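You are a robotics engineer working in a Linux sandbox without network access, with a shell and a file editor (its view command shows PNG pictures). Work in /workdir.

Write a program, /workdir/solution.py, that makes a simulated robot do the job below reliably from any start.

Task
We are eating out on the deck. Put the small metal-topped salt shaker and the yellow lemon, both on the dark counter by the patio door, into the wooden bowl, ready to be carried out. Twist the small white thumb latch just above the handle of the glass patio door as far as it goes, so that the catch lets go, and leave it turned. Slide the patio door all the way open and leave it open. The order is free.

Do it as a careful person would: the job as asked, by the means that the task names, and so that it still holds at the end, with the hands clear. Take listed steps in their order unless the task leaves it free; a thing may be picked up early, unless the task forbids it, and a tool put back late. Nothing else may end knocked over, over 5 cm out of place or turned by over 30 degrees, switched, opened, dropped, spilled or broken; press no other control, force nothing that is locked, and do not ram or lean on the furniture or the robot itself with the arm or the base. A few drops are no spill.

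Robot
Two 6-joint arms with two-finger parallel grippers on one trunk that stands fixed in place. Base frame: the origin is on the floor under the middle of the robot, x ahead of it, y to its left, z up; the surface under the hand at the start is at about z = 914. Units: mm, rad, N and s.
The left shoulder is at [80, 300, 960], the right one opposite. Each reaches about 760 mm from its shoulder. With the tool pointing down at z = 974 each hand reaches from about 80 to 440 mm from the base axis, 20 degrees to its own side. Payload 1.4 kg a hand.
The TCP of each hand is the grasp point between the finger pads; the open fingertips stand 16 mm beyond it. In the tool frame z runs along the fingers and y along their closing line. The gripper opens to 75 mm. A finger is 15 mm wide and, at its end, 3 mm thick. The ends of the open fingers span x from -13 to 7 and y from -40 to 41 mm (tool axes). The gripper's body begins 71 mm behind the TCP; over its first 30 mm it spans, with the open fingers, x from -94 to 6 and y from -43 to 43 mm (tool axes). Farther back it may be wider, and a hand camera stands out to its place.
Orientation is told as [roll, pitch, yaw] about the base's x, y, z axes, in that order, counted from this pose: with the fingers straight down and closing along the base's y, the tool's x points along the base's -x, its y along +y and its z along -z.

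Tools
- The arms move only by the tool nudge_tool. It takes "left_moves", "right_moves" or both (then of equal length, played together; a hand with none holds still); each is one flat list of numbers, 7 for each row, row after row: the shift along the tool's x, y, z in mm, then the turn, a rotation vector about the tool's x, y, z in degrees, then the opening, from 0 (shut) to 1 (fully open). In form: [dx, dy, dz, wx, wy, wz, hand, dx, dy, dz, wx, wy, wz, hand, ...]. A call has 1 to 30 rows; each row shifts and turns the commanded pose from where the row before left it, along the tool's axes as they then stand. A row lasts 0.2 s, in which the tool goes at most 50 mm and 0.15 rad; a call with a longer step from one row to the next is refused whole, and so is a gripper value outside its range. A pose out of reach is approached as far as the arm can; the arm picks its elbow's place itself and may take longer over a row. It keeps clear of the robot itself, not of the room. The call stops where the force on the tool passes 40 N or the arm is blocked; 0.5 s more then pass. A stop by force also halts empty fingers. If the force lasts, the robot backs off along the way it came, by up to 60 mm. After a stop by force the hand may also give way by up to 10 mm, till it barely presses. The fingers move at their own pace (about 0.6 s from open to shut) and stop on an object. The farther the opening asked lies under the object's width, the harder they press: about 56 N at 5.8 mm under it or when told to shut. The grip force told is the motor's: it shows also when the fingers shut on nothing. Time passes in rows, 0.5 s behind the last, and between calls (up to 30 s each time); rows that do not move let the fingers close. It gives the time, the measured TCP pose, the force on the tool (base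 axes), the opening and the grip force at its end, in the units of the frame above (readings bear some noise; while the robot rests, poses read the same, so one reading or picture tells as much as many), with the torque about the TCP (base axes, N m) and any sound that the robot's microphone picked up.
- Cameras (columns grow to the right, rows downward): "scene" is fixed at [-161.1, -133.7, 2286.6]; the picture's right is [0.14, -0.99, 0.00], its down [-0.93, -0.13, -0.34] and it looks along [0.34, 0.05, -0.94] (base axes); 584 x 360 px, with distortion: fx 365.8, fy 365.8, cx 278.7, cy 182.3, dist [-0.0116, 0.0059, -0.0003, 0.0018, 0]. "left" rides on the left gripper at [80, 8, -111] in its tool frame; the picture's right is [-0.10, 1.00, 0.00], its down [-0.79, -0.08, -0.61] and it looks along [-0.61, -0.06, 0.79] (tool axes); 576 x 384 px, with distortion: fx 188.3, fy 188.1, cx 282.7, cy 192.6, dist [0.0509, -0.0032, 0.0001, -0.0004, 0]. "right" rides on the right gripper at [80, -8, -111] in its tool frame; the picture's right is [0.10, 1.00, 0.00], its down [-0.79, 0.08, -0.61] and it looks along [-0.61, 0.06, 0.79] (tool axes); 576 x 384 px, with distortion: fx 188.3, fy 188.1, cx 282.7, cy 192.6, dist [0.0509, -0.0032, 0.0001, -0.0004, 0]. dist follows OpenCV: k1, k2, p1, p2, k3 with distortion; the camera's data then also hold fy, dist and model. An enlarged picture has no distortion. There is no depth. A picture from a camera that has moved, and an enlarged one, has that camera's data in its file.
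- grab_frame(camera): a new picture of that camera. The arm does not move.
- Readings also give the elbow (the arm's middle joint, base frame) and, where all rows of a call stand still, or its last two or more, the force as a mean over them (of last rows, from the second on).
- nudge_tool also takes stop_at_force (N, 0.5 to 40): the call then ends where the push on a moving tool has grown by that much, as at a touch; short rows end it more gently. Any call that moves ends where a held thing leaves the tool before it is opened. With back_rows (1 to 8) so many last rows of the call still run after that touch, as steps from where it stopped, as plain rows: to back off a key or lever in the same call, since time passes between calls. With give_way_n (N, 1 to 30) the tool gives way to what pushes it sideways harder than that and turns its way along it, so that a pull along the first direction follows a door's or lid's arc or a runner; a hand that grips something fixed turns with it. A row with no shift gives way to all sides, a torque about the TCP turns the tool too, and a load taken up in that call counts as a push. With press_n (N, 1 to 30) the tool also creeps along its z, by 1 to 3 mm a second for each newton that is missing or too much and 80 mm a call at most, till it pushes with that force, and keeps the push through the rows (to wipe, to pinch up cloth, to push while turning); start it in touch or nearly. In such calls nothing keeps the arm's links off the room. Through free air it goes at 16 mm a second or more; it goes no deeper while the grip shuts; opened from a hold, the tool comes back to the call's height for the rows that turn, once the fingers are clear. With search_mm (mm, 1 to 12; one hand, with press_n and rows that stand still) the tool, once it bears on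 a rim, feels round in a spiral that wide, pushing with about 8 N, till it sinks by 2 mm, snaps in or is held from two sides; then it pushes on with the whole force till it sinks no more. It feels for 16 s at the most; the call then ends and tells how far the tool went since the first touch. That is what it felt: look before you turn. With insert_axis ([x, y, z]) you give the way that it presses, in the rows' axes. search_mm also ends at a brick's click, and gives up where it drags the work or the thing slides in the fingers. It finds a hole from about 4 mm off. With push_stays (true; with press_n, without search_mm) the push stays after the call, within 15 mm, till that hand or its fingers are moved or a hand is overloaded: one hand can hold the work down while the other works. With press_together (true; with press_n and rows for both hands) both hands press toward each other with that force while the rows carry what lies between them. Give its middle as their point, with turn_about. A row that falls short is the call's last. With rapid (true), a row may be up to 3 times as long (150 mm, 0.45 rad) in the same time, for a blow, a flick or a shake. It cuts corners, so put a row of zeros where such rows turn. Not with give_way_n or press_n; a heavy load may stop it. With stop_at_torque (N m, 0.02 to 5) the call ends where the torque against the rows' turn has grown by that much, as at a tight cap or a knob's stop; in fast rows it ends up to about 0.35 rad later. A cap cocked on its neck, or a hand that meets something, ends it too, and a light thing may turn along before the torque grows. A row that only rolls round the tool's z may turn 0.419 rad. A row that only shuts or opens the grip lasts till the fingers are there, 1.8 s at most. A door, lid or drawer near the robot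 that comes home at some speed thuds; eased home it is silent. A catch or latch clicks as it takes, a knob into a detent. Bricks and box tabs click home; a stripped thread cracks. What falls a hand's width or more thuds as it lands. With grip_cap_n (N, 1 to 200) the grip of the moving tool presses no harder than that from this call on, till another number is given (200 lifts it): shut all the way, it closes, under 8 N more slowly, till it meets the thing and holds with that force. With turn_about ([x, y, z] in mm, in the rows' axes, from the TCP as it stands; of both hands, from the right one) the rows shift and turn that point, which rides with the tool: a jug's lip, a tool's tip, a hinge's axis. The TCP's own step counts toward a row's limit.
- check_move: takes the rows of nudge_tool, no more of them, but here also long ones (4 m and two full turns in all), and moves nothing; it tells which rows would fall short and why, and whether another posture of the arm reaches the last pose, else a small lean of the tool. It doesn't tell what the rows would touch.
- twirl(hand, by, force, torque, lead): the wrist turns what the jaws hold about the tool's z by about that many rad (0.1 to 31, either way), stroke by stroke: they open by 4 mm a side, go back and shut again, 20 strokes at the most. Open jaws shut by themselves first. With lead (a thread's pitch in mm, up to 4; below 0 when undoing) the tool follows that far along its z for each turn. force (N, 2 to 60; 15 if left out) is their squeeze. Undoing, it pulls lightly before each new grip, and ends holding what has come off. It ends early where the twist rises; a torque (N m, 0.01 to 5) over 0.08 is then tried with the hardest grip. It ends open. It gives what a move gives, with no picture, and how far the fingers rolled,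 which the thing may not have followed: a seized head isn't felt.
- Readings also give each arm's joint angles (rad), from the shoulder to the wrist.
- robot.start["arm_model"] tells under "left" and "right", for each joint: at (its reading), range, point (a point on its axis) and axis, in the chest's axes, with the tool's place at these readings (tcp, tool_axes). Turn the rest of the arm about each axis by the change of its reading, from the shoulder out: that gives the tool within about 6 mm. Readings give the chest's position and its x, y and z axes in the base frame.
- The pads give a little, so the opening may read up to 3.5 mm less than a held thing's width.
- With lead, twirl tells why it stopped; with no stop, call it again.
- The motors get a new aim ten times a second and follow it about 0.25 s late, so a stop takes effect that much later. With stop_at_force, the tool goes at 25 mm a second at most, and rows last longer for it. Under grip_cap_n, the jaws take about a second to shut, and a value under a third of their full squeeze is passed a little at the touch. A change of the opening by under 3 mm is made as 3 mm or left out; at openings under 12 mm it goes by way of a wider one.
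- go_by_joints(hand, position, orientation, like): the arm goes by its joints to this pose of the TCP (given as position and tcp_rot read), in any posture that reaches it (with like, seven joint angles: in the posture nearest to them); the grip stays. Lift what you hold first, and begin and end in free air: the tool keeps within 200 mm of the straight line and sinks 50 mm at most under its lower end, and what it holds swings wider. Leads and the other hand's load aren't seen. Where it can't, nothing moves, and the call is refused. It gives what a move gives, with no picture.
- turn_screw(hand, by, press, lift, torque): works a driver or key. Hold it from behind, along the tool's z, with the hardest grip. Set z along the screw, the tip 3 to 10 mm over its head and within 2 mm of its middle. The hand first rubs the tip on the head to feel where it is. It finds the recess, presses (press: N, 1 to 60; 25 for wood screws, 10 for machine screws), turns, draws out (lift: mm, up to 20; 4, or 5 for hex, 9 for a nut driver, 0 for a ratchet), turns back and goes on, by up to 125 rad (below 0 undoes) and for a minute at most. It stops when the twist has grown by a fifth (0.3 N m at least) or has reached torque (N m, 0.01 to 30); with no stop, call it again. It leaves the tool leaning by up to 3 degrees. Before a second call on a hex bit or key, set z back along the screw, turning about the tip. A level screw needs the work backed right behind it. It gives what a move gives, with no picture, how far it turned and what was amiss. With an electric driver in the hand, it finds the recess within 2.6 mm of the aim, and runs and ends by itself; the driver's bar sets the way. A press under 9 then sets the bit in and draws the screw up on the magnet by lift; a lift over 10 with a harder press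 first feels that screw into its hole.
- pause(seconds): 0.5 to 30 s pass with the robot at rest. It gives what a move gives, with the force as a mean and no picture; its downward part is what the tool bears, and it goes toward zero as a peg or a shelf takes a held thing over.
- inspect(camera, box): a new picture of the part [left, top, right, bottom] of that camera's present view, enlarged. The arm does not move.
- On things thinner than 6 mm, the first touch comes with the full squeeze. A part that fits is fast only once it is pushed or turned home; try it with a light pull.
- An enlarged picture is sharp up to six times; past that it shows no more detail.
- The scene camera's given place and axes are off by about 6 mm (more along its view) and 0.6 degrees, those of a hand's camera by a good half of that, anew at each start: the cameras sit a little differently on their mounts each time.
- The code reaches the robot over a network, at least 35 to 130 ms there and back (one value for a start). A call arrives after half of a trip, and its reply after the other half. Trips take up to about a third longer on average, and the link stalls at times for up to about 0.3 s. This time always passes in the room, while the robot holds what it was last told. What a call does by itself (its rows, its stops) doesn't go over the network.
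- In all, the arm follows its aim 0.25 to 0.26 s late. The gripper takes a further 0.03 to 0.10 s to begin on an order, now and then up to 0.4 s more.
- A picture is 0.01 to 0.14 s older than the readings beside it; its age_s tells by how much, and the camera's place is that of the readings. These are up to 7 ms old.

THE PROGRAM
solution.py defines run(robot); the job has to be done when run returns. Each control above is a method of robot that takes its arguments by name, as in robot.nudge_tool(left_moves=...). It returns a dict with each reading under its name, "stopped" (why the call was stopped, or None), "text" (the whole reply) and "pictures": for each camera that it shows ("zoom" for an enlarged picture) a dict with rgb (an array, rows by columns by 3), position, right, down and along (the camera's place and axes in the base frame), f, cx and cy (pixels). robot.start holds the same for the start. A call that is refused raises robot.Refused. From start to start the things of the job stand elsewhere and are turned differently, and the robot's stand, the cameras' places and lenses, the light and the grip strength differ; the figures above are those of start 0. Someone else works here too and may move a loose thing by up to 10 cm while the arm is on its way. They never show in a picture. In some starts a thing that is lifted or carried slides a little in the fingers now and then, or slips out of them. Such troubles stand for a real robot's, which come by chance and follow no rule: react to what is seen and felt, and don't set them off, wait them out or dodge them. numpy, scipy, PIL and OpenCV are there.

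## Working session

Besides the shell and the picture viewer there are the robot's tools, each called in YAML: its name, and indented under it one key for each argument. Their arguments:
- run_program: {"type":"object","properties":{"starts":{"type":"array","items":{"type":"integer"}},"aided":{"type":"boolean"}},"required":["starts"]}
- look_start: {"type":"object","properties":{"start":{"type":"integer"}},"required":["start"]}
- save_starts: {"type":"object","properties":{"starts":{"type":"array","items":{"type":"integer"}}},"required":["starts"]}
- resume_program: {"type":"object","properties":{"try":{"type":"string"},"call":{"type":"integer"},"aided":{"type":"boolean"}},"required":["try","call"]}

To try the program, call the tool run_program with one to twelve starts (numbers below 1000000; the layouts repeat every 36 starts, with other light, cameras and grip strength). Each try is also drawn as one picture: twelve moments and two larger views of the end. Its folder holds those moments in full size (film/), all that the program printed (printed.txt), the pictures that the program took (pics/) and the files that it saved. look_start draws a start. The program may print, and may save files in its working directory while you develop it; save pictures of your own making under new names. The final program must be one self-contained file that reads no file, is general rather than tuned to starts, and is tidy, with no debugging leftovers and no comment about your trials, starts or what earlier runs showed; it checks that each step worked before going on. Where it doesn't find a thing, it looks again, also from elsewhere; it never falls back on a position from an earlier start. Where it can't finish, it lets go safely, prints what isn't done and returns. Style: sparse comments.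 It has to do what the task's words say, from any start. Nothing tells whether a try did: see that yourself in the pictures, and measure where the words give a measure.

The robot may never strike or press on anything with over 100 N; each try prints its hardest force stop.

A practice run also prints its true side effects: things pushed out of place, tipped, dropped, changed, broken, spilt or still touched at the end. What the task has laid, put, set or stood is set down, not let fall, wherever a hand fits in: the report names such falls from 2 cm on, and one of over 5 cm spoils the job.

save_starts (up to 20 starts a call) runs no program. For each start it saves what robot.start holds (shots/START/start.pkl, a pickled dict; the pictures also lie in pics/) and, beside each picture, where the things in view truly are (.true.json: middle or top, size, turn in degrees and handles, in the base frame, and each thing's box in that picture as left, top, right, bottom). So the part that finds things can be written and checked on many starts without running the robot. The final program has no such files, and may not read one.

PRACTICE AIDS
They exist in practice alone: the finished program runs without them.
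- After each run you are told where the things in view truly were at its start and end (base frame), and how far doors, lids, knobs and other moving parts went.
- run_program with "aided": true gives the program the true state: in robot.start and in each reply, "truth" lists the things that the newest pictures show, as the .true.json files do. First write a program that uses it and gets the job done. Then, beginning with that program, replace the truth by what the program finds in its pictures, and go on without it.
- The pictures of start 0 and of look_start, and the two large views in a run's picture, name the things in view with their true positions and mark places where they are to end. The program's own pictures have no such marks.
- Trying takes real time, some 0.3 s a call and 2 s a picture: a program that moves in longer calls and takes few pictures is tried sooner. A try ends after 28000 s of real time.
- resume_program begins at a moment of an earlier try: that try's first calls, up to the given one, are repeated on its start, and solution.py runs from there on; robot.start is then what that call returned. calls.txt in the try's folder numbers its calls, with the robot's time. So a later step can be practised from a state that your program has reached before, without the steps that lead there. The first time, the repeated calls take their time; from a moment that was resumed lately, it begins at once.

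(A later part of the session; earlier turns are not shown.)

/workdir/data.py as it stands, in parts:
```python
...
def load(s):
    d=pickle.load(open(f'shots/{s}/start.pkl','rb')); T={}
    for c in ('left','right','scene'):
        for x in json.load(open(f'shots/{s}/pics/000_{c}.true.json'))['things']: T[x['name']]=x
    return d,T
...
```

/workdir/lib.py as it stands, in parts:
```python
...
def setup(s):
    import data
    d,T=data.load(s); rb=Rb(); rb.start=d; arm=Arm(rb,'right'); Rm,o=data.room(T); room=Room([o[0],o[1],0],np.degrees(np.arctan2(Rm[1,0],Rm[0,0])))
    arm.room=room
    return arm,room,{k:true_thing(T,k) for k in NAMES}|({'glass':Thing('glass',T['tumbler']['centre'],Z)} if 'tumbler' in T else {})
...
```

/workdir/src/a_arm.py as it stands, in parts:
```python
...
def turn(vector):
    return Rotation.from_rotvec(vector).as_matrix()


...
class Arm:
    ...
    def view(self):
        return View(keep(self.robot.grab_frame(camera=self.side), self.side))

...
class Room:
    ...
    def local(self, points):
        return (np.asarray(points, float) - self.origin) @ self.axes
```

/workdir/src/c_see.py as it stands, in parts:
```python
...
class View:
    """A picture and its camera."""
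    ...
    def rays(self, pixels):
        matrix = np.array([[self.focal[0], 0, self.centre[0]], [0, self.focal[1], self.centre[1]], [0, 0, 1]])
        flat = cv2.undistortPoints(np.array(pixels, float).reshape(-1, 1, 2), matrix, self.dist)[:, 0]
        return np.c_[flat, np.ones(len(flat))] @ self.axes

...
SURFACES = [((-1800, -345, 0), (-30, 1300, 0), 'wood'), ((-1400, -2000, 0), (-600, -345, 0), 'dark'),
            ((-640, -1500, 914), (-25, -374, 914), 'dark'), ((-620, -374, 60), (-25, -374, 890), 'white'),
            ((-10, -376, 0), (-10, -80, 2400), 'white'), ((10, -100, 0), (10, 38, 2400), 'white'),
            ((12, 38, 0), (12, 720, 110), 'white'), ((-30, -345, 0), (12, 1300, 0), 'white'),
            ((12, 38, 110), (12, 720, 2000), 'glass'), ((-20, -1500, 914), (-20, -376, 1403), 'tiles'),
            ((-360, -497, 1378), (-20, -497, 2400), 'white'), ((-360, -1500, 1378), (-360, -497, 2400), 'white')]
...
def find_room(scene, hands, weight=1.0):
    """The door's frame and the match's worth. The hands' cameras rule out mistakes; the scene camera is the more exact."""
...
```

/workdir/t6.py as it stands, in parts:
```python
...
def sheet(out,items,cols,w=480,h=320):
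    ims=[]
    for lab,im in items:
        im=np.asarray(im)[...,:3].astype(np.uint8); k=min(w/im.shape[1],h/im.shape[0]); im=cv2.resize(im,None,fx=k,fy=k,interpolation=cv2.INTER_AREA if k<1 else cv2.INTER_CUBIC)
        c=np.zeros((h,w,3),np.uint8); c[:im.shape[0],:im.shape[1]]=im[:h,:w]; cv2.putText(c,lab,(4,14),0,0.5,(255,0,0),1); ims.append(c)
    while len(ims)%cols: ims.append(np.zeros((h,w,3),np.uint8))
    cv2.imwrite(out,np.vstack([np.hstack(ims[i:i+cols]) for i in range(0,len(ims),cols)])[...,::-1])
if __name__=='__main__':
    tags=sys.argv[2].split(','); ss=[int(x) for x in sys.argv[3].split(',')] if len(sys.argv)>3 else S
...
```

```bash
cd /workdir && cat src/c_see_edges.py | sed -n 58,200p; cat src/c2_things.py src/c4_hardware.py src/e_main.py src/dbg.py
```

```text
# Edges in the door's frame: two ends and the side that is whiter (or, on the wooden floor, redder).
WHITE_EDGES = [((10, 38, 200), (10, 38, 880), -Y), ((10, 38, 1100), (10, 38, 1700), -Y),
               ((-620, -372, 914), (-330, -372, 914), Y), ((-330, -372, 914), (-40, -372, 914), Y),
               ((-25, -400, 914), (-25, -750, 914), Z), ((-20, -376, 930), (-20, -376, 1380), Y),
               ((-20, -390, 1403), (-20, -500, 1403), Z),
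               ((-360, -510, 1378), (-360, -900, 1378), Z), ((-350, -497, 1378), (-30, -497, 1378), Z)]
FLOOR_EDGES = [((-30, -300, 0), (-30, 700, 0), -X), ((-1100, -345, 0), (-60, -345, 0), Y)]


def room_matcher(view, reach, slack, count):
    """A function that counts the room's edges that a picture shows, for stands of the robot in it (x, y, the door's heading)."""
    def match(stands):
        axes, total = np.swapaxes(turn(np.radians(stands[:, 2:]) * Z), 1, 2), 0
        for image, edges in layers:
            points = (np.concatenate([np.linspace(a, b, count) for a, b, _ in edges]) - stands[:, None] * [1, 1, 0]) @ axes
            sides = np.repeat([side for *_, side in edges], count, axis=0) @ axes
            sides *= np.maximum(reach, slack * norm(points - view.position))[..., None]
            more, less = [sample(image, view.pixels(points + way * sides)) for way in (1, -1)]
            total += np.nan_to_num(np.clip((more - less) / 0.3, -1, 1)).sum(-1) / count
        return total

    white = view.rgb.min(-1) / np.percentile(view.rgb.min(-1), 88)
    red = (view.rgb[..., 0] - view.rgb[..., 2]) / (view.rgb[..., 0] + 40)
    layers = [(cv2.GaussianBlur(image, (0, 0), 0.3 + reach / 16), edges) for image, edges in ((white, WHITE_EDGES), (red, FLOOR_EDGES))]
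    return match


def find_room(scene, hands, weight=1.5):
    """The door's frame and the match's worth. The hands' cameras rule out mistakes; the scene camera is the more exact."""
    def scorer(reach, count, weight):
        matchers = [room_matcher(scene, reach, 0, count)] + [room_matcher(view, reach, 0.06, count) for view in hands]
        return lambda stands: np.array([1] + [weight] * len(hands)) @ [match(stands) for match in matchers]

    stands = np.stack(np.meshgrid(np.arange(-820, -440, 25.0), np.arange(-80, 300, 25.0), np.arange(-90, 91, 3.0)), -1).reshape(-1, 3)
    rough = np.concatenate(list(map(scorer(28, 6, weight), np.array_split(stands, 20))))
    stand, score = max((climb(scorer(18, 10, weight), stand, [10, 10, 1.2], 2) for stand in stands[np.argsort(-rough)[:12]]), key=lambda fit: fit[1])
    stand, _ = climb(scorer(8, 14, 0.5), stand, [7, 7, 0.8], 4)
    find_room.info=stands,rough
    return Room(turn(np.radians(stand[2]) * Z) @ (stand * [-1, -1, 0]), stand[2]), score


# Outlines as rings: place along the axis, radius. Of the shaker, the salt and the cap show.
RINGS = {'lemon': [(39.5 * np.sin(a), 29 * np.cos(a)**0.85) for a in np.linspace(-1.45, 1.45, 13)],
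         'shaker': [(-37, 18.2), (11, 16.8), (32, 16.8), (38, 13.5), (44, 6)],
         'bowl': [(-55, 45), (-42, 60), (-20, 70), (20, 82), (55, 88.3)]}
CIRCLE = turn(np.arange(32)[:, None] * np.pi / 16 * Z) @ X
BLOB = {'lemon': (0, 31), 'shaker': (-8, 20), 'bowl': (20, 80)}


def tint(rgb, kind):
    """How well each pixel's colour fits a kind of thing, from 0 to 1."""
    r, g, b = np.moveaxis(rgb, -1, 0)
    if kind == 'lemon':
        fit = (g - b - 0.9 * np.maximum(r - g, 0) - 12) / (0.35 * r + 25)
    elif kind == 'bowl':
        fit = (0.8 * r - b - 2.5 * np.maximum(g - b - 1.7 * (r - g) - 5, 0) - 5) / (0.2 * r + 12)
    elif kind == 'pale':
        fit = (0.6 - (r - b) / (r + 10)) / 0.3
    else:
        fit = (np.minimum(g, b) - np.maximum(r - b - 20, 0)) / 200
    return np.clip(fit, 0, 1)


def outline(view, thing, count=72):
    """Points of a thing on its outline in a picture, their pixels and the outline's outward normals."""
    ring = CIRCLE[:, :2] @ np.linalg.svd(thing.axis[None])[2][1:]
    points = np.concatenate([thing.middle + at * thing.axis + radius * ring for at, radius in RINGS[thing.kind]])
    points = points[(points - view.position) @ view.axes[2] > 20]
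    if len(points) < 50:
        raise Failed('it is behind the camera')
    hull = cv2.convexHull(view.pixels(points, bent=False).astype(np.float32), returnPoints=False)[:, 0]
    points = points[np.r_[hull, hull[0]]]
    rays = (points - view.position) / norm(points - view.position)[:, None]
    walked = np.r_[0, np.cumsum(norm(np.diff(rays, axis=0)))]
    points = np.stack([np.interp(np.arange(count) * walked[-1] / count, walked, part) for part in points.T], -1)
    pixels = view.pixels(points)
    along = np.roll(pixels, -1, 0) - np.roll(pixels, 1, 0)
    return points, pixels, along[:, ::-1] * [1, -1] / norm(along)[:, None]


def fit_thing(view, image, thing, firm):
    """Draw a thing's outline onto the edges in a picture, keeping its height and its turn so firmly."""
    height = thing.middle[2]
    for reach in np.array([1, 1, 0.6, 0.4, 0.25, 0.15, 0.15]) * (0.5 * BLOB[thing.kind][1] + 4):
        points, pixels, normals = outline(view, thing)
        scale = view.focal[0] / norm(thing.middle - view.position)
        edge = max(1.2, 1.2 * scale)
        offsets = np.linspace(-1, 1, 25) * max(reach * scale, 1.5)
        inside, outside = [sample(image, pixels[:, None] + (offsets + way)[:, None] * normals[:, None]) for way in (-edge, edge)]
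        steps = np.nan_to_num((inside - outside) / (0.3 + 0.7 * inside))
        weights = np.maximum(steps * (1 - 0.3 * (offsets / offsets[-1])**2), 1e-3)
        weights = np.maximum(weights - 0.8 * weights.max(1, keepdims=True), 0)
        shifts, trust = weights @ offsets / weights.sum(1), np.clip(steps.max(1) / 0.3 - 0.3, 0, 1)
        motions = [X, Y, Z, np.cross(Z, points - thing.middle) / 40]
        slopes = np.nan_to_num(np.stack([((view.pixels(points + way) - pixels) * normals).sum(-1) for way in motions], -1))
        stay, weights = np.diag([0.02, 0.02, firm[0], 99 if thing.upright() else firm[1]]) * scale, trust
        for _ in range(3):
            change = np.linalg.lstsq(np.vstack([slopes * weights[:, None], stay]),
                                     np.r_[shifts * weights, stay @ [0, 0, height - thing.middle[2], 0]], rcond=None)[0]
            weights = trust / np.sqrt(1 + ((slopes @ change - shifts) / (0.4 * offsets[-1]))**2)
        thing = Thing(thing.kind, thing.middle + change[:3], turn(change[3] / 40 * Z) @ thing.axis)
    shown = np.isfinite(inside[:, 12] + outside[:, 12])
    return thing, np.clip(steps[:, 9:16].max(1) / 0.5, 0, 1).sum() / max(shown.sum(), 36)


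def spot(view, room, expected, within, firm=(8, 0.1), mouth=None):
    """The best match for a thing near where it is expected, on the counter or in the bowl's mouth; and its worth, up to 1."""
    kind, image = expected.kind, tint(view.rgb, expected.kind)
    wood = cv2.morphologyEx(tint(view.rgb, 'bowl'), cv2.MORPH_OPEN, np.ones((13, 13))) > 0.5
    hidden = ~mouth if mouth is not None else cv2.dilate(np.uint8(wood & (kind != 'bowl')), np.ones((3, 3))) > 0
    lift, radius = BLOB[kind]
    size = radius * view.focal[0] / norm(expected.middle - view.position)
    if kind == 'shaker':
        image = cv2.morphologyEx(image, cv2.MORPH_CLOSE, cv2.getStructuringElement(cv2.MORPH_ELLIPSE, (int(0.6 * size) | 1,) * 2))
    image[hidden] = 0
    blobs = cv2.blur(image, (int(1.4 * size) | 1,) * 2) - cv2.blur(image, (int(4 * size) | 1,) * 2)
    blobs = cv2.GaussianBlur(blobs, (0, 0), min(0.3 * size, 8))
    rows, columns = np.nonzero((blobs == cv2.dilate(blobs, np.ones((9, 9)))) & (blobs > 0.05))
    image[hidden], fits = np.nan, [(expected, 0.0)]
    if not len(rows):
        return fits[0]
    middles = view.ground(np.c_[columns, rows], expected.middle[2] + lift * expected.axis[2]) - lift * expected.axis[2] * Z
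    x, y, _ = room.local(middles).T
    near = (norm(middles - expected.middle) < within) & (x > -680) & (x < -20) & (y < -340) & (y > -950)
    middles = list(middles[near][np.argsort(-blobs[rows, columns][near])[:6]]) + [expected.middle]
    turns = [0] if expected.upright() or firm[1] > 1 else [0, np.pi / 2] if kind == 'lemon' else np.arange(8) * np.pi / 4
    for middle in middles:
        for angle in turns:
            axis = turn(angle * Z) @ expected.axis
            with contextlib.suppress(Failed):
                fits.append(fit_thing(view, image, Thing(kind, middle - lift * axis * [1, 1, 0], axis), firm))
    return max(fits, key=lambda fit: fit[1] * (abs(fit[0].middle[2] - expected.middle[2]) < 45))


def standing_or_lying(view, room, shaker):
    """Find a shaker that may have fallen over. Lying end on, it has the outline of one that stands too low."""
    level = shaker.middle[2] - shaker.height()
    standing, lying = [spot(view, room, Thing.resting('shaker', shaker.middle, level, axis), 220, firm=(0.05, 0.1)) for axis in (Z, X)]
    return standing if standing[1] > lying[1] - 0.15 and standing[0].middle[2] - standing[0].height() > level - 16 else lying


def find_glass(view, room, things):
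    """The drinking glass that stands on the counter, by the thin line of its rim."""
    grey = cv2.GaussianBlur(np.log(view.rgb.mean(-1) + 20), (0, 0), 0.6)
    lines = np.subtract(*[cv2.morphologyEx(grey, how, np.ones((5, 5))) for how in (cv2.MORPH_CLOSE, cv2.MORPH_OPEN)])
    lines = cv2.GaussianBlur(lines, (0, 0), 0.7) + 0.02
    tops = room.at(np.stack(np.meshgrid(np.arange(-620, -60, 3.0), np.arange(-900, -400, 3.0), COUNTER + 92), -1).reshape(-1, 3))
    tops = tops[np.all([norm((tops - t.middle)[:, :2]) > (120 if t.kind == 'bowl' else 60) for t in things], axis=0)]
    on, inside, outside = [sample(lines, view.pixels(tops[:, None] + radius * CIRCLE)) for radius in (39, 32, 46)]
    scores = np.nan_to_num(np.clip(1 - np.maximum(inside, outside) / on, -0.2, 0.5)).mean(-1)
    return Thing('glass', tops[np.argmax(scores)] - 46 * Z, Z), scores.max()


# Edges of the door's leaf: two ends, the lighter side, the number of points. The first shows only while it is shut.
LEAF_EDGES = [((6, -35, 850), (6, -35, 1220), Y, 24), ((19, 34, 850), (19, 34, 1220), -Y, 24),
              ((0, -17, 885), (0, -17, 1163), Y, 24), ((0, 17, 885), (0, 17, 1163), -Y, 24),
              ((0, -14, 1168), (0, 14, 1168), -Z, 7), ((0, -14, 880), (0, 14, 880), Z, 7)]
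PADDLE_EDGES = [((-17, -6.5, -32), (-17, -6.5, 4), Y, 8), ((-17, 6.5, -32), (-17, 6.5, 4), -Y, 8),
                ((-17, -4, 8), (-17, 4, 8), -Z, 4), ((-17, -4, -35), (-17, 4, -35), Z, 4)]
BOW = np.array([[-8, 5, 1073], [-15, 10, 1068], [-25, 17, 1056], [-34, 23, 1040], [-43, 30, 1020], [-51, 35, 990.0]])
LATCH_PIVOT = np.array([0, 0, 1140.0])


def edge_points(edges):
    return (np.concatenate([np.linspace(a, b, count) for a, b, _, count in edges]),
            np.concatenate([[side] * count for *_, side, count in edges]))


def paddle_points(angle):
    points, sides = (part @ turn(np.radians(angle) * X) for part in edge_points(PADDLE_EDGES))
    return points + LATCH_PIVOT, sides


def bow_points(eye):
    bow = np.vstack([BOW, BOW[-2::-1] * [1, 1, -1] + 2 * BOW[-1] * Z])
    middles = np.concatenate([np.linspace(a, b, 3)[:2] for a, b in zip(bow, bow[1:])])
    sides = np.cross(np.gradient(middles, axis=0), middles - eye)
    sides /= norm(sides)[:, None]
    return np.vstack([middles - 7.5 * sides, middles + 7.5 * sides]), np.vstack([sides, -sides])


def find_leaf(view, leaf, target, reach, latch, ajar=False):
    """The frame of the door's leaf as a hand's camera sees it round a target; also its roll, the latch's angle and the match's worth."""
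    grey = np.log(view.rgb.mean(-1) + 10)
    parts = edge_points(LEAF_EDGES[ajar:]), bow_points(leaf.local(view.position)), paddle_points(latch)
    points, sides = map(np.concatenate, zip(*parts))
    shown = np.isfinite(sample(grey, view.pixels(leaf.at(points)))) & (abs(points[:, 2] - target[2]) < 160)
    ray = target - leaf.local(view.position)
    ways = np.array([ray / ray[0], Y, Z])

    def scorer(width, points=points[shown], sides=sides[shown]):
        def score(fits):
            rolls, shifts = turn(fits[:, 3:] / 100 * X), target + fits[:, None, :3] @ ways
            light, dark = [sample(image, view.pixels(leaf.at((points - target + way * sides) @ rolls + shifts))) for way in (width, -width)]
            return np.nan_to_num(np.tanh((light - dark) / 0.08)).mean(-1)

        image = cv2.GaussianBlur(grey, (0, 0), max(0.5 * width * view.focal[0] / norm(ray), 0.6))
        return score

    spans = [np.linspace(-share * reach, share * reach, count) for share, count in ((0.8, 7), (1, 31), (0.8, 13))]
    fits = np.stack(np.meshgrid(*spans, np.arange(-10, 11, 4.0)), -1).reshape(-1, 4)
    rough = np.concatenate([scorer(3.5)(part) for part in np.array_split(fits, 8)])
    fits = np.array([climb(scorer(2.5), fit, [5, 1.3, 2.5, 1.3], 2)[0] for fit in fits[np.argsort(-rough)[:10]]])
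    fit, score = climb(scorer(1.5), fits[np.argmax(scorer(1.5)(fits))], [2, 0.7, 1, 0.7], 3)
    latch = max(range(0, 60, 2), key=lambda angle: scorer(2, *paddle_points(angle))(fit[None])[0])
    return Room(leaf.at(fit[:3] @ ways), leaf.heading), np.degrees(fit[3] / 100), latch, score


def survey(robot, arms):
    """Draw both arms in and find the door's frame, looking again with them out of the way if need be."""
    room, score = find_room(View(robot.start['pictures']['scene']))
    for arm in arms:
        arm.through([arm.q + 1.5 * UP, arm.folded(np.degrees(arm.q[0]))])
    for spread in (0, 40):
        if score > 0.55:
            break
        for arm in arms:
            arm.through([arm.folded(-spread * arm.sign)])
        again = find_room(View(keep(robot.grab_frame(camera='scene'), 'scene')))
        room, score = max((room, score), again, key=lambda fit: fit[1])
    log('room', room.origin, room.heading, score)
    if score < 0.35:
        raise Failed('the door and the counter are nowhere to be seen')
    return room


def open_door(left, right, room):
    arm = right if right.reaches(room.at(LATCH_HOLD), tool(room.heading, 90)) else left
    leaf = undo_latch(arm, room)
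    draw_in(arm)
    Door(left, right, leaf).open()


def job(robot):
    left, right = Arm(robot, 'left'), Arm(robot, 'right')
    room = left.room = right.room = survey(robot, [right, left])
    for what, work in (('The lemon and the shaker are not both in the bowl', Counter(robot, right, room).fill_bowl),
                       ('The door is not unlatched and fully open', lambda: open_door(left, right, room))):
        try:
            work()
        except Failed as trouble:
            print(f'{what}: {trouble}.')
        for arm in (left, right):
            draw_in(arm)


import pickle
np.set_printoptions(suppress=True, precision=1, linewidth=200)
LOG, SHOTS, NOW = [], [], [0]
def log(*a): LOG.append(f'{NOW[0]:5.0f} ' + ' '.join(str(x) for x in a))
def keep(reply, cam):
    pic = dict(reply['pictures'][cam]); pic['tag'] = f'{len(SHOTS)} {cam}'; pic['truth'] = {t['name']: t for t in reply.get('truth', [])}
    SHOTS.append(pic); log('pic', pic['tag']); return pic
_read = Arm.read
def _timed(self, reply):
    _read(self, reply); NOW[0] = reply['t']
    if self.stopped: log('STOP', self.side, self.stopped[:90])
Arm.read = _timed
def run(robot):
    try: job(robot)
    finally:
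        open('log.txt', 'w').write('\n'.join(LOG) + '\n'); pickle.dump(SHOTS, open('shots.pkl', 'wb'))
        print('t', NOW[0], 'stops', sum('STOP' in l for l in LOG))
```

```bash
cd /workdir && cat src/c3_counter.py
```

```text
SURE = {'lemon': 0.75, 'shaker': 0.52, 'bowl': 0.6}
WIDTH = {'lemon': (46, 73), 'shaker': (28, 46)}
GENTLE_GRIP, HARD_GRIP = 22, 200
HOVER = COUNTER + 205


class Counter:
    """The right arm's work at the counter. The things are kept where that hand's camera sees them."""

    def __init__(self, robot, arm, room):
        self.robot, self.arm, self.room = robot, arm, room
        self.things, self.in_bowl, self.tried = {}, {}, []
        self.load = self.grasp = None
        self.width, self.standing, self.upset = 0.0, True, False

    def others(self, *kinds):
        return [thing for thing in self.things.values() if thing.kind not in kinds]

    def check(self, went):
        """Raise unless the last move went through with the load still in the grip."""
        if self.load and self.arm.opening < self.width - 12:
            kind, self.load, self.upset = self.load.kind, None, True
            raise Failed(f'the {kind} slipped from the fingers')
        if not went:
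            raise Failed(f'the hand was stopped: {self.arm.stopped}')

    def go(self, p, R):
        self.check(route(self.arm, self.room, self.others(), p, R, self.load))

    def rise(self):
        """Straight up, clear of everything on the counter."""
        arm = self.arm
        steps = np.arange(arm.p[2] + 25, HOVER + 10, 25)
        return arm.through([arm.ik(*within_reach(arm, np.r_[arm.p[:2], z], arm.R)) for z in steps], step=30)

    def hover(self, point):
        x, y, _ = point - self.arm.base
        place = point - np.array([x, y, 0]) / np.hypot(x, y) * np.interp(np.hypot(x, y), [420, 680], [50, 150])
        self.go(*within_reach(self.arm, np.r_[place[:2], HOVER], tool(np.degrees(np.arctan2(y, x)), 33)))

    def overlook(self):
        """Find the things roughly with the scene camera, swinging the arm out of its way as needed."""
        arm, room = self.arm, self.room
        scene = View(self.robot.start['pictures']['scene'])
        corners = scene.pixels(room.at([[x, y, z] for x in (-640, -80) for y in (-370, -860) for z in (914, 1030)]))
        box = np.clip([np.nanmin(corners, 0), np.nanmax(corners, 0)], 0, scene.size).astype(int).ravel().tolist()
        guesses = [Thing.resting(kind, room.at([-330, -580, 0]), COUNTER, axis) for kind, axis in
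                   [('bowl', Z), ('lemon', X), ('shaker', Z)] + [('shaker', X)] * self.upset if kind not in self.in_bowl]
        found = {}
        for heading in (10, -100, 35):
            self.check(arm.through([arm.folded(np.degrees(arm.q[0])), arm.folded(room.heading + heading)]))
            view = View(keep(self.robot.inspect(camera='scene', box=box), 'zoom'))
            fits = [spot(view, room, guess, 500) for guess in guesses]
            fits.append(find_glass(view, room, [thing for thing, _ in fits]))
            for thing, score in fits:
                found[thing.kind] = max(found.get(thing.kind, (thing, 0)), (thing, score), key=lambda fit: fit[1])
            log('overlook', heading, [(k, t.middle.round(), t.axis.round(1), round(s, 2)) for k, (t, s) in found.items()])
            if all(score > SURE[kind] + 0.12 for kind, (_, score) in found.items() if kind in SURE):
                break
        self.things.update({kind: thing for kind, (thing, _) in found.items()})

    def glance(self, kind, carry_over):
        """Find a thing with the hand's camera, and any others in view; gives how far it is from where it was thought."""
        view, old = self.arm.view(), self.things[kind]
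        new, score = spot(view, self.room, old, 220, firm=(0.05, 0.1))
        if kind == 'shaker' and self.upset:
            new, score = standing_or_lying(view, self.room, old)
        log('glance', kind, new.middle, new.axis.round(2), f'{score:.2f}', new.middle - old.middle)
        if score < SURE[kind]:
            return view, np.inf
        self.things[kind], moved = new, norm(new.middle - old.middle)
        for other in self.others(kind, *self.in_bowl):
            if carry_over and moved < 75:
                other.middle[:2] += (new.middle - old.middle)[:2]
            other.middle[2] = new.middle[2] - new.height() + other.height()
            if other.kind in SURE:
                seen, score = spot(view, self.room, other, 120)
                log('   also', other.kind, seen.middle, f'{score:.2f}', seen.middle - other.middle)
                if score > SURE[other.kind] + 0.2:
                    self.things[other.kind] = seen
        return view, moved

    def seek(self, kind, carry_over=False):
        """Bring the hand over a thing and see it from there; if it isn't there, search the counter."""
        places = [self.room.at([x, y, COUNTER]) for x, y in ((-250, -450), (-250, -620), (-480, -650), (-480, -480))]
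        for place in [None] + places:
            if place is not None:
                self.things[kind].middle[:2], carry_over = place[:2], False
            for _ in range(3):
                self.hover(self.things[kind].middle)
                view, moved = self.glance(kind, carry_over)
                carry_over = False
                if moved < 55:
                    return view
                if moved == np.inf:
                    break
        raise Failed(f'the {kind} is nowhere to be seen')

    def sight(self, kind, within):
        """From close by, where the arm's own errors count least, see a thing again and shift all places to match."""
        view, thing = self.arm.view(), self.things[kind]
        seen, score = spot(view, self.room, thing, 70, firm=(0.3, 99))
        shift, ray = seen.middle - thing.middle, (thing.middle - view.position) / norm(thing.middle - view.position)
        log('sight', kind, seen.middle, seen.axis.round(2), f'{score:.2f}', shift)
        if score < SURE[kind] - 0.24 or norm(shift) > within:
            raise Failed(f'the {kind} is not where it was')
        shift -= (0.7 if kind == 'lemon' else 0.1) * (shift @ ray) * ray
        for thing in self.others():
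            thing.middle += shift
        return shift

    def look_into_bowl(self):
        """See what the bowl holds, with the hand rolled so that its camera looks straight in."""
        x, y, _ = self.things['bowl'].middle - self.arm.base
        R = tool(np.degrees(np.arctan2(y, x)), 28, 90)
        self.go(*within_reach(self.arm, np.r_[self.things['bowl'].middle[:2], HOVER] - 35 * R[:, 0], R))
        view = self.arm.view()
        bowl, score = spot(view, self.room, self.things['bowl'], 70, firm=(0.05, 0.1))
        log('top', bowl.middle - self.things['bowl'].middle, f'{score:.2f}')
        if score < SURE['bowl'] - 0.2:
            raise Failed('the bowl is not where it was')
        rim = view.pixels(bowl.middle + 70 * CIRCLE + BOWL_RIM / 2 * Z)
        mouth = cv2.fillPoly(np.zeros(view.rgb.shape[:2]), [np.nan_to_num(rim).astype(np.int32)], 1) > 0
        self.in_bowl = {}
        for kind, colour, axis in ('lemon', 'lemon', X), ('shaker', 'pale', Z):
            rows, columns = np.nonzero(mouth & (cv2.medianBlur(tint(view.rgb, colour), 5) > 0.5))
            area = len(rows) * (norm(bowl.middle - view.position) / view.focal[0])**2
            log('in bowl', kind, f'{area:.0f}')
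            if area > 600:
                thing = Thing.resting(kind, bowl.middle, bowl.middle[2] + BOWL_FLOOR - BOWL_RIM / 2, axis)
                thing.middle = view.ground([columns.mean(), rows.mean()], thing.middle[2])[0]
                if kind == 'lemon':
                    thing = spot(view, self.room, thing, 40, firm=(8, 0.1), mouth=mouth)[0]
                self.things[kind], self.in_bowl[kind] = thing, Thing(kind, thing.middle - bowl.middle, thing.axis)
                log('   lies', thing.middle - bowl.middle, thing.axis.round(2))

    def plan(self, kind, like=None, without=None):
        return plan_grasp(self.arm, self.room, self.things[kind], self.others(kind, without), self.tried, like)

    def pick(self, kind):
        arm = self.arm
        p, R, cost = self.plan(kind)
        log('plan', kind, p, f'{cost:.1f}')
        self.go(*drawn_back(arm, p, R, 70))
        self.tried.append(R)
        self.sight(kind, within=36)
        p, R, cost = self.plan(kind, like=R)
        log('plan', kind, p, f'{cost:.1f}')
        offset = p - self.things[kind].hold()
        self.check(arm.settle(*drawn_back(arm, p, R, 70), tries=1) and arm.settle(*drawn_back(arm, p, R, 34)))
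        self.sight(kind, within=22)
        p = self.things[kind].hold() + offset
        if abs((p - arm.p) @ arm.R[:, 1] - (p - drawn_back(arm, p, R, 34)[0]) @ R[:, 1]) > 2.5:
            self.check(arm.settle(*drawn_back(arm, p, R, 34)))
        self.check(arm.settle(p, R, tries=2))
        arm.play(grip=0, hold=6, grip_cap_n=GENTLE_GRIP)
        log('gripped', arm.opening, arm.R.T @ (self.things[kind].middle - arm.p), arm.force)
        if not WIDTH[kind][0] < arm.opening < WIDTH[kind][1]:
            raise Failed(f'the {kind} is not well in the grip')
        thing, self.tried = self.things.pop(kind), []
        self.load = Thing(kind, arm.R.T @ (thing.middle - arm.p) * [1, 0, 1], arm.R.T @ thing.axis)
        self.grasp, self.width, self.standing = (arm.p, arm.R), arm.opening, thing.upright()
        self.check(self.rise())

    def lower(self, places, R, into=None):
        """Take the load down through these places till it is borne, and let go of it."""
        arm = self.arm
        self.go(*within_reach(arm, np.r_[places[0][:2], max(places[0][2] + 75, HOVER - 15)], R))
        self.check(arm.settle(*within_reach(arm, places[0] + 45 * Z, R), tries=2))
        if into:
            places = places + self.sight(into, within=30)
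        for count, place in enumerate(places, 1):
            self.check(arm.settle(*within_reach(arm, place, R), tries=1 + (count == len(places)), step=10))
        for _ in range(6):
            height = arm.p[2]
            self.check(arm.through([arm.ik(*within_reach(arm, arm.aim[0] - 6 * Z, arm.aim[1]))]))
            log('down', arm.p - places[-1], arm.force, arm.opening)
            if height - arm.p[2] < 3:
                break
        load, self.load = self.load, None
        axis = Z if self.standing else arm.R @ load.axis * [1, 1, 0]
        self.things[load.kind] = Thing(load.kind, arm.p + arm.R @ load.middle, axis / norm(axis))
        arm.play(grip=arm.opening + 12, hold=4)
        self.check(self.rise())
        arm.play(grip=FULL_OPENING, hold=1)

    def put_in_bowl(self):
        self.seek('bowl')
        bowl = self.things['bowl']
        inside = [Thing(thing.kind, bowl.middle + thing.middle, thing.axis) for thing in self.in_bowl.values()]
        self.lower(*plan_release(self.arm, self.load, self.standing, bowl, inside, self.others('bowl', *self.in_bowl)), into='bowl')

    def step(self, order):
        """Do what is next; gives the things that are not yet seen in the bowl."""
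        if self.load:
            self.put_in_bowl()
        else:
            self.overlook()
            self.seek('bowl', carry_over=True)
        self.look_into_bowl()
        wanted = [kind for kind in order if kind not in self.in_bowl]
        if wanted:
            kind = wanted[0]
            self.seek(kind)
            if wanted == ['lemon', 'shaker'] and self.plan('lemon')[2] > self.plan('lemon', without='shaker')[2] + 7:
                self.seek('shaker')
                self.pick('shaker')
                p, R = plan_parking(self.arm, self.room, self.load, self.grasp, self.others())
                self.lower([p + 25 * Z, p], R)
                self.seek(kind)
            self.pick(kind)
        return wanted

    def fill_bowl(self):
        for order in [('lemon', 'shaker')] * 8 + [('shaker', 'lemon')] * 5:
            try:
                if not self.step(order):
                    return
            except Failed as trouble:
                print(f'Trying again: {trouble}.')
                log('TROUBLE', trouble)
                if not self.load:
                    self.arm.play(grip=FULL_OPENING, hold=3)
                self.rise()
        if self.load:
            p, R = self.grasp
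            self.lower([p + 25 * Z, p], R)
        raise Failed('every attempt went wrong')
```

```bash
cd /workdir && cat src/d_door.py; cat t34.py t35.py lib.py; cat src/x19.py
```

```text
LATCH_HOLD, LATCH_TURN = np.array([0, 0, 1122.0]), 50
BAR, BAR_DEPTH, TRAVEL = np.array([-49.0, 35.0, 980.0]), 18.0, 740.0
STEADY_LEAD, FLEX, LOOSE_GRIP = 0.16, 0.37, 28


def draw_in(arm):
    return arm.through([arm.folded(np.degrees(arm.q[0]))])


def face(arm, leaf, target, latch, ajar=False):
    """Bring the hand before a point of the door's leaf and see the leaf from there."""
    R = tool(leaf.heading, 90)
    q = arm.ik(leaf.at(target - 130 * X), R)
    if not arm.through([arm.folded(np.degrees(arm.q[0])), arm.folded(np.degrees(q[0])), q], grip=55):
        raise Failed('the way to the door is blocked')
    arm.sync()
    fits = []
    for aside in (0, -45, 45):
        if aside:
            arm.line(leaf.at(target + [-140, aside, 0]))
        fits.append(find_leaf(arm.view(), leaf, target, 45 if ajar else 60, latch, ajar))
        log('leaf', arm.side, leaf.local(fits[-1][0].origin), np.array(fits[-1][1:]).round(2).tolist())
        seen, _, angle, score = max(fits, key=lambda fit: fit[-1])
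        if score > (0.55 if len(fits) < 3 else 0.42):
            return seen, angle
    raise Failed("the door's handle is nowhere to be seen")


def close_in(arm, leaf, latch):
    """See the leaf again from just before the latch; gives its frame and the roll that sets the hand level."""
    arm.settle(leaf.at(LATCH_HOLD - 62 * X), tool(leaf.heading, 90), tries=2)
    seen, roll, angle, score = find_leaf(arm.view(), leaf, LATCH_HOLD, 12, latch)
    log('near', leaf.local(seen.origin), f'roll {roll:.1f} latch {angle} {score:.2f}')
    if score < 0.35:
        raise Failed("the door's handle is not where it was")
    return seen, roll


def twist_latch(arm, leaf, angle):
    """Grip the latch's paddle as it stands and roll the hand about its pivot up to its stop; tells whether it clicked."""
    def pose(degrees, back):
        about = turn(-np.radians(degrees) * leaf.into)
        return leaf.at(LATCH_PIVOT - back * X) + about @ (LATCH_HOLD - LATCH_PIVOT), about @ tool(leaf.heading, 90)

    def turned():
        return -np.degrees(Rotation.from_matrix(arm.R @ tool(leaf.heading, 90).T).as_rotvec() @ leaf.into)

    leaf, roll = close_in(arm, leaf, angle)
    first = angle + roll
    arm.play(grip=29, hold=1)
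    arm.settle(*pose(first, 46))
    arm.play(hold=12, press_n=4)
    depth = -leaf.local(arm.p)[0]
    log('touch', leaf.local(arm.p), arm.force, arm.stopped)
    arm.line(*pose(first, depth + 2))
    arm.play(grip=0, hold=4, grip_cap_n=HARD_GRIP)
    if not 9 < arm.opening < 17:
        raise Failed('the latch is not in the grip')
    log('latch grip', arm.opening, leaf.local(arm.p), turned())
    aim = LATCH_TURN + roll
    arm.play([pose(degrees, depth + 2) for degrees in np.linspace(first, aim, 14)[1:]])
    clicked = 'click' in arm.text
    log('latch', turned(), arm.torque, 'click' in arm.text, arm.stopped, arm.opening)
    while aim - turned() < 7 and aim < LATCH_TURN + 25:
        aim += 3
        arm.play([pose(aim, depth + 2)])
        clicked |= 'click' in arm.text
        log('latch', aim, turned(), arm.torque, 'click' in arm.text, arm.stopped, arm.opening)
    arm.line(*pose(turned() + 1, depth + 2))
    arm.play(grip=29, hold=3)
    arm.line(arm.aim[0] - 70 * leaf.into, step=15)
    return clicked


def undo_latch(arm, room):
    """Turn the latch till it is seen to stand at its stop; gives the door's frame as the hand saw it."""
    leaf, angle = face(arm, room, LATCH_HOLD, 0)
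    for _ in range(4):
        try:
            clicked = twist_latch(arm, leaf, angle if angle > 6 else 0)
        except Failed as trouble:
            clicked = False
            print(f'Trying again: {trouble}.')
            arm.play(grip=29, hold=3)
            arm.line(arm.aim[0] - 60 * leaf.into, step=15)
        arm.line(leaf.at(LATCH_HOLD - 110 * X), tool(leaf.heading, 90), grip=55)
        leaf, _, angle, score = find_leaf(arm.view(), leaf, LATCH_HOLD, 20, LATCH_TURN)
        log('latch seen', angle, f'{score:.2f}')
        if angle >= LATCH_TURN - (18 if clicked else 4):
            return leaf
    raise Failed('the latch would not turn')


def bar_pose(room, bar, slant):
    R = tool(room.heading + slant, 90)
    return bar + BAR_DEPTH * R[..., 2], R


def slant_of(arm, room):
    z = room.axes.T @ arm.R[:, 2]
    return np.degrees(np.arctan2(z[1], z[0]))


def best_slant(arm, room, bar, side):
    """The hand's slant to the door that lines it up best with the slide, so that the soft wrist bears little."""
    beside_jamb = side > 0 and room.local(bar)[1] < 150
    slants = side * np.arange(30.0, 48.0 if beside_jamb else 71.0)
    worth = abs(slants)
    for ahead in (0, 80):
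        q = arm.ik(*bar_pose(room, bar + ahead * room.along, slants))
        worth = worth - 60 * np.maximum(1.1 - np.nan_to_num(q[:, 2]), 0) - 1000 * np.maximum(abs(q[:, 4] + 0.05) - 1.42, 0)
    return slants[np.argmax(worth)]


def feel_plate(arm, leaf):
    """With the fingers wide round the handle's bar, touch the plate behind it; gives the leaf's frame at that depth."""
    arm.play(grip=70, hold=1)
    arm.settle(leaf.at(BAR), tool(leaf.heading, 90), tries=2)
    arm.play(hold=15, press_n=4)
    beyond = leaf.local(arm.p)[0] + FINGERTIP
    log('plate', leaf.local(arm.p), arm.force, arm.stopped)
    if abs(beyond) > 24:
        raise Failed("the door's handle is not where it was")
    return Room(leaf.at(beyond * X), leaf.heading)


def take_bar(arm, room, bar, slant):
    """With the fingers round the bar, turn the hand to a slant and grip; gives the bar's place as felt."""
    start = slant_of(arm, room)
    arm.play(grip=LOOSE_GRIP, hold=3)
    arm.line(*bar_pose(room, bar, start))
    arm.play([bar_pose(room, bar, s) for s in np.linspace(start, slant, int(abs(slant - start) / 6) + 2)[1:]])
    arm.sync()
    arm.play(grip=0, hold=4, grip_cap_n=HARD_GRIP)
    log('bar', slant, arm.opening, room.local(arm.p), room.local(arm.aim[0]), slant_of(arm, room).round())
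    if not 10 < arm.opening < 24:
        raise Failed('the handle is not in the grip')
    across = arm.R[:, 1] * [1, 1, 0]
    return bar + across * ((arm.p - bar) @ across)


def heave(arm, room, bar, side, need, most):
    """Move the door on by a finger's width.

    The arm can keep up only STEADY_LEAD at its first joint. Leaning across the track spares that joint;
    where this isn't enough, the door gets a short tug instead of a steady pull."""
    outward = (bar - arm.base) * [1, 1, 0]
    outward /= norm(outward)

    def felt(force):
        return np.hypot(0.92 * abs(force @ outward) + 10, 0.92 * np.cross(outward, force)[2] + 1.5)

    def posture(force):
        p = arm.p + FLEX * (force + arm.force) @ room.along * room.along
        q = arm.ik(np.r_[p[:2], room.at(BAR)[2]], tool(room.heading + slant_of(arm, room), 90))
        return np.clip((q if np.isfinite(q).all() else arm.q) + give @ force, LOW + 0.01, HIGH - 0.01)

    give = arm.give(arm.q, bar)
    ways = [room.along + side * across * room.into for across in np.arange(0.15, 0.66, 0.05)]
    for way in ways:
        if (need + 2.5) * give[0] @ way < STEADY_LEAD + 0.01 and felt((need + 2.5) * way) < most - 1.5:
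            heave.info = f'glide k{abs(way @ room.into):.2f}'
            return arm.through([posture((need + 2.5) * way)], step=22, hold=2)
    way = ways[0]
    steady = posture(way * min(need, (STEADY_LEAD - 0.01) / (give[0] @ way)))
    peak = max(pull for pull in np.arange(20, min(need + 12, max(39, most - 8)), 0.5) if felt(pull * way) < most)
    heave.info = f'tug {peak:.1f}'
    tug = posture(peak * way)
    rows = arm.joint_path(arm.ik(*arm.aim), steady, 25) + [arm.fk(steady)] * 2
    rows += arm.joint_path(steady, tug, 140) + [arm.fk(tug)] * 2 + arm.joint_path(tug, steady, 140)
    return arm.play(rows, rapid=True)


class Door:
    """The sliding door: how far it is open, and the force that it takes."""

    def __init__(self, left, right, room):
        self.left, self.right, self.room = left, right, room
        self.travel, self.need, self.most = 0.0, 21.0, 41.0

    def slide(self, arm, room, bar, side, until):
        """Lead the gripped handle along its track, pulling (side -1) or pushing (side 1), while this grip serves."""
        held, first, farthest, idle = arm.R.T @ (bar - arm.p), self.travel, self.travel, 0
        while self.travel < until and idle < 3:
            off = abs(slant_of(arm, room) - best_slant(arm, room, bar, side))
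            if self.travel > first + 40 and (off > 12 or abs(arm.q[4]) > 1.48 or arm.q[2] < 0.6):
                break
            stop = '' if heave(arm, room, bar, side, self.need, self.most) else arm.stopped
            if stop:
                arm.sync()
            if arm.opening < 8:
                raise Failed('the handle slipped from the grip')
            bar = arm.p + arm.R @ held + FLEX * (arm.force @ room.along) * room.along
            bar[2] = room.at(BAR)[2]
            moved = room.local(bar)[1] - BAR[1] - self.travel
            self.travel += moved
            log(f'{self.travel:.0f} s{slant_of(arm, room):.0f} need{self.need:.1f} {heave.info} d{moved:.1f}', (room.axes.T @ arm.force).round(), arm.torque, arm.opening, self.most, stop[11:50], arm.text[arm.text.find('heard'):][:20] if 'heard' in arm.text else '')
            hard = self.need > 30
            idle, farthest = (idle + hard, farthest) if self.travel < farthest + 2.5 else (0, self.travel)
            if hard and moved < 6:
                self.most = min(self.most + (2 if moved < 3 else 'force' not in stop), 50 if self.travel > TRAVEL - 30 else 54)
            elif 'force' in stop:
                self.most = max(self.most - 1, 39)
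            self.need = min(self.need + np.interp(moved, [2, 8, 16, 30], [2, 0.3, 0, -1.5]), 34)
        for _ in range(2):
            arm.through([arm.q], step=25)
        return bar, idle >= 3

    def work(self, arm, until):
        """Take the handle with one hand and move it so far along the track, or until it goes no farther."""
        ajar = bool(self.travel > 10)
        leaf, _ = face(arm, Room(self.room.at(self.travel * Y) * [1, 1, 0], self.room.heading), BAR, LATCH_TURN, ajar)
        try:
            leaf = feel_plate(arm, leaf)
            room, bar = Room(leaf.at(-self.travel * Y), leaf.heading), leaf.at(BAR)
            arm.line(*bar_pose(room, bar, 0))
            middle, stuck = room.local(arm.base)[1] - BAR[1] + 10, False
            while not stuck and self.travel < until:
                side = 1 if self.travel > middle - 15 else -1
                bar = take_bar(arm, room, bar, 0)
                bar = take_bar(arm, room, bar, best_slant(arm, room, bar, side))
                bar, stuck = self.slide(arm, room, bar, side, until if side > 0 else middle)
        finally:
            log('end', self.travel)
            arm.play(grip=max(36, arm.grip), hold=3)
            arm.line(arm.aim[0] - 60 * arm.aim[1][:, 2])
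            arm.line(arm.aim[0] - 60 * leaf.into)
            draw_in(arm)

    def open(self):
        """The left hand does the work; the right one first brings the handle within its reach, if need be."""
        x, y, _ = self.room.local(self.left.base) - BAR
        handover = y - np.sqrt(max(660**2 - x**2, 285**2))
        for _ in range(5):
            try:
                if np.hypot(x, y - self.travel) > 686 and self.travel < handover:
                    self.work(self.right, handover)
                self.right.through([self.right.folded(np.degrees(self.right.q[0])), self.right.folded(self.room.heading - 40)])
                self.work(self.left, np.inf)
                if self.travel > TRAVEL - 30:
                    return
            except Failed as trouble:
                print(f'Trying again: {trouble}.')
                log('TROUBLE', trouble)
        raise Failed(f'the door got only {self.travel:.0f} mm open')
from lib import *
import data,os,sys,time
from multiprocessing import Pool
def one(s):
    d,T=data.load(s); Rm,org=data.room(T)
    v=View(d['pictures']['scene']); H=[View(d['pictures'][k]) for k in ('left',)]; room=Room(org*[1,1,0],np.degrees(np.arctan2(Rm[1,0],Rm[0,0])))
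    t=time.time(); r,sc=find_room(v,H,float(sys.argv[1])); c=room.local(v.position); pose=np.array([[*r.local([0,0,0])[:2],r.heading]])
    poses,rough=find_room.info; far=(norm(poses[:,:2]-room.local([0,0,0])[:2])>90)|(abs(poses[:,2]-room.heading)>12)
    return (s,*c,*room.local(r.origin)[:2],r.heading-room.heading,room_matcher(v,8,False)(pose)[0],*[room_matcher(h,8,True)(pose)[0] for h in H],time.time()-t,sc,rough[far].max(),rough[~far].max()-rough[far].max())
cv2.setNumThreads(1)
with Pool(2) as P: rows=np.array(P.map(one,data.starts()))
np.save('v/rooms.npy',rows); e=norm(rows[:,4:6])
for r in list(rows[np.argsort(-e)][:10])+list(rows[np.argsort(rows[:,-1])][:10]): print(int(r[0]),r[1:4].round(),r[4:6].round(),r[6].round(1),[round(float(x),2) for x in r[7:]])
print(len(rows), np.percentile(e,[50,90]), rows[:,4:7].mean(0), rows[:,4:7].std(0), np.sort(rows[:,-3])[:10])
from lib import *
import data,sys
from t6 import sheet
it=[]
for s in map(int,sys.argv[1:]):
  for cam in ('left','right'):
    arm,room,things=setup(s); d,T=data.load(s); v=View(d['pictures'][cam]); im=np.uint8(np.clip(v.rgb,0,255)).copy()
    for a,b,_ in WHITE_EDGES+FLOOR_EDGES:
        for p in v.pixels(room.at(np.linspace(a,b,14))):
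            if np.isfinite(p).all() and abs(p).max()<3000: cv2.circle(im,(int(p[0]+.5),int(p[1]+.5)),2,(255,0,0),-1)
    it.append((str(s),im))
  print(s,d['left_position'],d['right_position'],room.origin,room.heading)
sheet('v/a.png',it,4,400,266)
import glob
exec(''.join(open(f'/workdir/src/{n}.py').read() for n in ['a_arm','b_plan','c_see','c2_things','c4_hardware']))
np.set_printoptions(suppress=True, precision=1, linewidth=200)
NAMES={'lemon':'lemon','shaker':'salt shaker','bowl':'wooden bowl'}
def true_thing(T,k):
    t=T[NAMES[k]]; a=np.radians(t['yaw'])
    return Thing(k,t['centre'],[np.cos(a),np.sin(a),0] if k=='lemon' else Z)
def draw(im,view,th,col,k=1):
    try: _,u,n=outline(view,th)
    except Failed: return
    for p in u:
        if np.isfinite(p).all() and abs(p).max()<5000: cv2.circle(im,(int((p[0]+.5)*k),int((p[1]+.5)*k)),1,col,-1)

def log(*a): pass
class Rb: pass
def setup(s):
    import data
    d,T=data.load(s); rb=Rb(); rb.start=d; arm=Arm(rb,'right'); Rm,o=data.room(T); room=Room([o[0],o[1],0],np.degrees(np.arctan2(Rm[1,0],Rm[0,0])))
    arm.room=room
    return arm,room,{k:true_thing(T,k) for k in NAMES}|({'glass':Thing('glass',T['tumbler']['centre'],Z)} if 'tumbler' in T else {})
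LAYOUTS=[0,1,2,3,4,5,8,9,10,11,12,13,14,17,18,19,21,22,24,25,26,27,28,29,30,31,33,35,52]


def job(robot):
    left, right = Arm(robot, 'left'), Arm(robot, 'right')
    for k in ('scene', 'left', 'right'): keep(robot.start, k)
    for arm in (right, left):
        arm.through([arm.q + 1.5 * UP, arm.folded(np.degrees(arm.q[0])), arm.folded(-15 if arm is right else -10)])
    keep(robot.grab_frame(camera='left'), 'left'); keep(robot.grab_frame(camera='right'), 'right')
```

```bash
cd /workdir && cat data.py t6.py | head -70; cat > t36.py <<'EOF'
from lib import *
import data,sys
from t6 import sheet
def render(view,stand):
    c,r=np.meshgrid(np.arange(view.size[0]),np.arange(view.size[1])); rays=view.rays(np.c_[c.ravel(),r.ravel()])
    axes=turn(np.radians(stand[2])*Z); eye=view.position@axes+stand*[1,1,0]; ways=rays@axes
    near=np.full(len(ways),np.inf); idx=np.full(len(ways),-1)
    for k,(low,high,look) in enumerate(SURFACES):
        flat,*others=np.argsort(np.subtract(high,low)); depth=(low[flat]-eye[flat])/ways[:,flat]; hit=(depth>0)&(depth<near)
        for a in others:
            p=eye[a]+depth*ways[:,a]; hit&=(p>low[a])&(p<high[a])
        near=np.where(hit,depth,near); idx=np.where(hit,k,idx)
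    return idx.reshape(c.shape)
def over(view,stand,col,im=None):
    idx=render(view,stand); im=np.uint8(np.clip(view.rgb,0,255)).copy() if im is None else im
    e=(idx!=np.roll(idx,1,0))|(idx!=np.roll(idx,1,1)); im[e]=col; return im
if __name__=='__main__':
  it=[]
  for s in map(int,sys.argv[1:]):
    arm,room,_=setup(s); d,T=data.load(s); v=View(d['pictures']['scene'])
    r,sc=find_room(v,[View(d['pictures']['left'])],1.0)
    it.append((f'{s} true',over(v,np.r_[room.local([0,0,0])[:2],room.heading],(255,0,0))))
    it.append((f'{s} found',over(v,np.r_[r.local([0,0,0])[:2],r.heading],(0,0,255))))
    print(s,room.local(r.origin),r.heading-room.heading,sc)
  sheet('v/a.png',it,2,640,395)
EOF
python3 t36.py 1022 1068 37
```

```text
import json,os,pickle,numpy as np,cv2
np.set_printoptions(suppress=True,precision=2,linewidth=170)
def starts(): return sorted(int(x) for x in os.listdir('shots') if os.path.exists(f'shots/{x}/start.pkl'))
def load(s):
    d=pickle.load(open(f'shots/{s}/start.pkl','rb')); T={}
    for c in ('left','right','scene'):
        for x in json.load(open(f'shots/{s}/pics/000_{c}.true.json'))['things']: T[x['name']]=x
    return d,T
def room(T):
    D=T['patio door']; ay=np.array(D['axis']); ay/=np.linalg.norm(ay); ax=np.array([ay[1],-ay[0],0])
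    R=np.c_[ax,ay,[0,0,1]]; o=np.array(D['handles'][0])-R@[-49,35,990]
    return R,o
def proj(c,P):
    d=np.asarray(P,float)-c['position']; z=d@c['along']; x=d@c['right']/z; y=d@c['down']/z
    if 'dist' in c:
        k1,k2,p1,p2,k3=c['dist']; r2=x*x+y*y; s=1+k1*r2+k2*r2*r2
        x,y=x*s+2*p1*x*y+p2*(r2+2*x*x), y*s+p1*(r2+2*y*y)+2*p2*x*y
    return np.stack([c['cx']+c['f']*x,c['cy']+c.get('fy',c['f'])*y],-1)
def loadpic(path):
    c=json.load(open(path[:-4]+'.json'))
    for k in ('position','right','down','along'): c[k]=np.array(c[k])
    c['rgb']=cv2.imread(path)[:,:,::-1].copy(); return c
def rect(c,P):
    uv=proj(c,P).astype(np.float32); h,w=c['rgb'].shape[:2]
    ok=(uv[...,0]>=0)&(uv[...,0]<w-1)&(uv[...,1]>=0)&(uv[...,1]<h-1)&((P-c['position'])@c['along']>0)
    return cv2.remap(c['rgb'],uv[...,0],uv[...,1],cv2.INTER_LINEAR),ok
def ticks(im,us,vs,step):
    im=im.copy()
    for i,u in enumerate(us):
        if abs(u/step-round(u/step))<1e-6: cv2.line(im,(i,0),(i,8),(255,0,0),1); cv2.putText(im,str(int(u)),(i-14,20),0,0.35,(255,0,0),1)
    for i,u in enumerate(vs):
        if abs(u/step-round(u/step))<1e-6: cv2.line(im,(0,i),(8,i),(255,0,0),1); cv2.putText(im,str(int(u)),(10,i+4),0,0.35,(255,0,0),1)
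    return im
import pickle,sys,cv2,numpy as np,glob
def shots(s): return pickle.load(open(f'runs/041_start{s}/shots.pkl','rb'))
S=[0,2,4,9,10,17,18,26,27,33,37]
def sheet(out,items,cols,w=480,h=320):
    ims=[]
    for lab,im in items:
        im=np.asarray(im)[...,:3].astype(np.uint8); k=min(w/im.shape[1],h/im.shape[0]); im=cv2.resize(im,None,fx=k,fy=k,interpolation=cv2.INTER_AREA if k<1 else cv2.INTER_CUBIC)
        c=np.zeros((h,w,3),np.uint8); c[:im.shape[0],:im.shape[1]]=im[:h,:w]; cv2.putText(c,lab,(4,14),0,0.5,(255,0,0),1); ims.append(c)
    while len(ims)%cols: ims.append(np.zeros((h,w,3),np.uint8))
    cv2.imwrite(out,np.vstack([np.hstack(ims[i:i+cols]) for i in range(0,len(ims),cols)])[...,::-1])
if __name__=='__main__':
    tags=sys.argv[2].split(','); ss=[int(x) for x in sys.argv[3].split(',')] if len(sys.argv)>3 else S
    it=[(f'{s} {p["tag"]} {p["rgb"].shape[:2]}',p['rgb']) for s in ss for p in shots(s)['shots'] if p['tag'] in tags]
    sheet(sys.argv[1],it,4)
1022 [-48.79 120.86   0.  ] 3.0111999999999997 0.38221275152958467
1068 [ 93.68 -49.21   0.  ] -0.7360000000000001 0.40555734741141525
37 [81.18 42.06  0.  ] 0.272 0.37171182529055624
```

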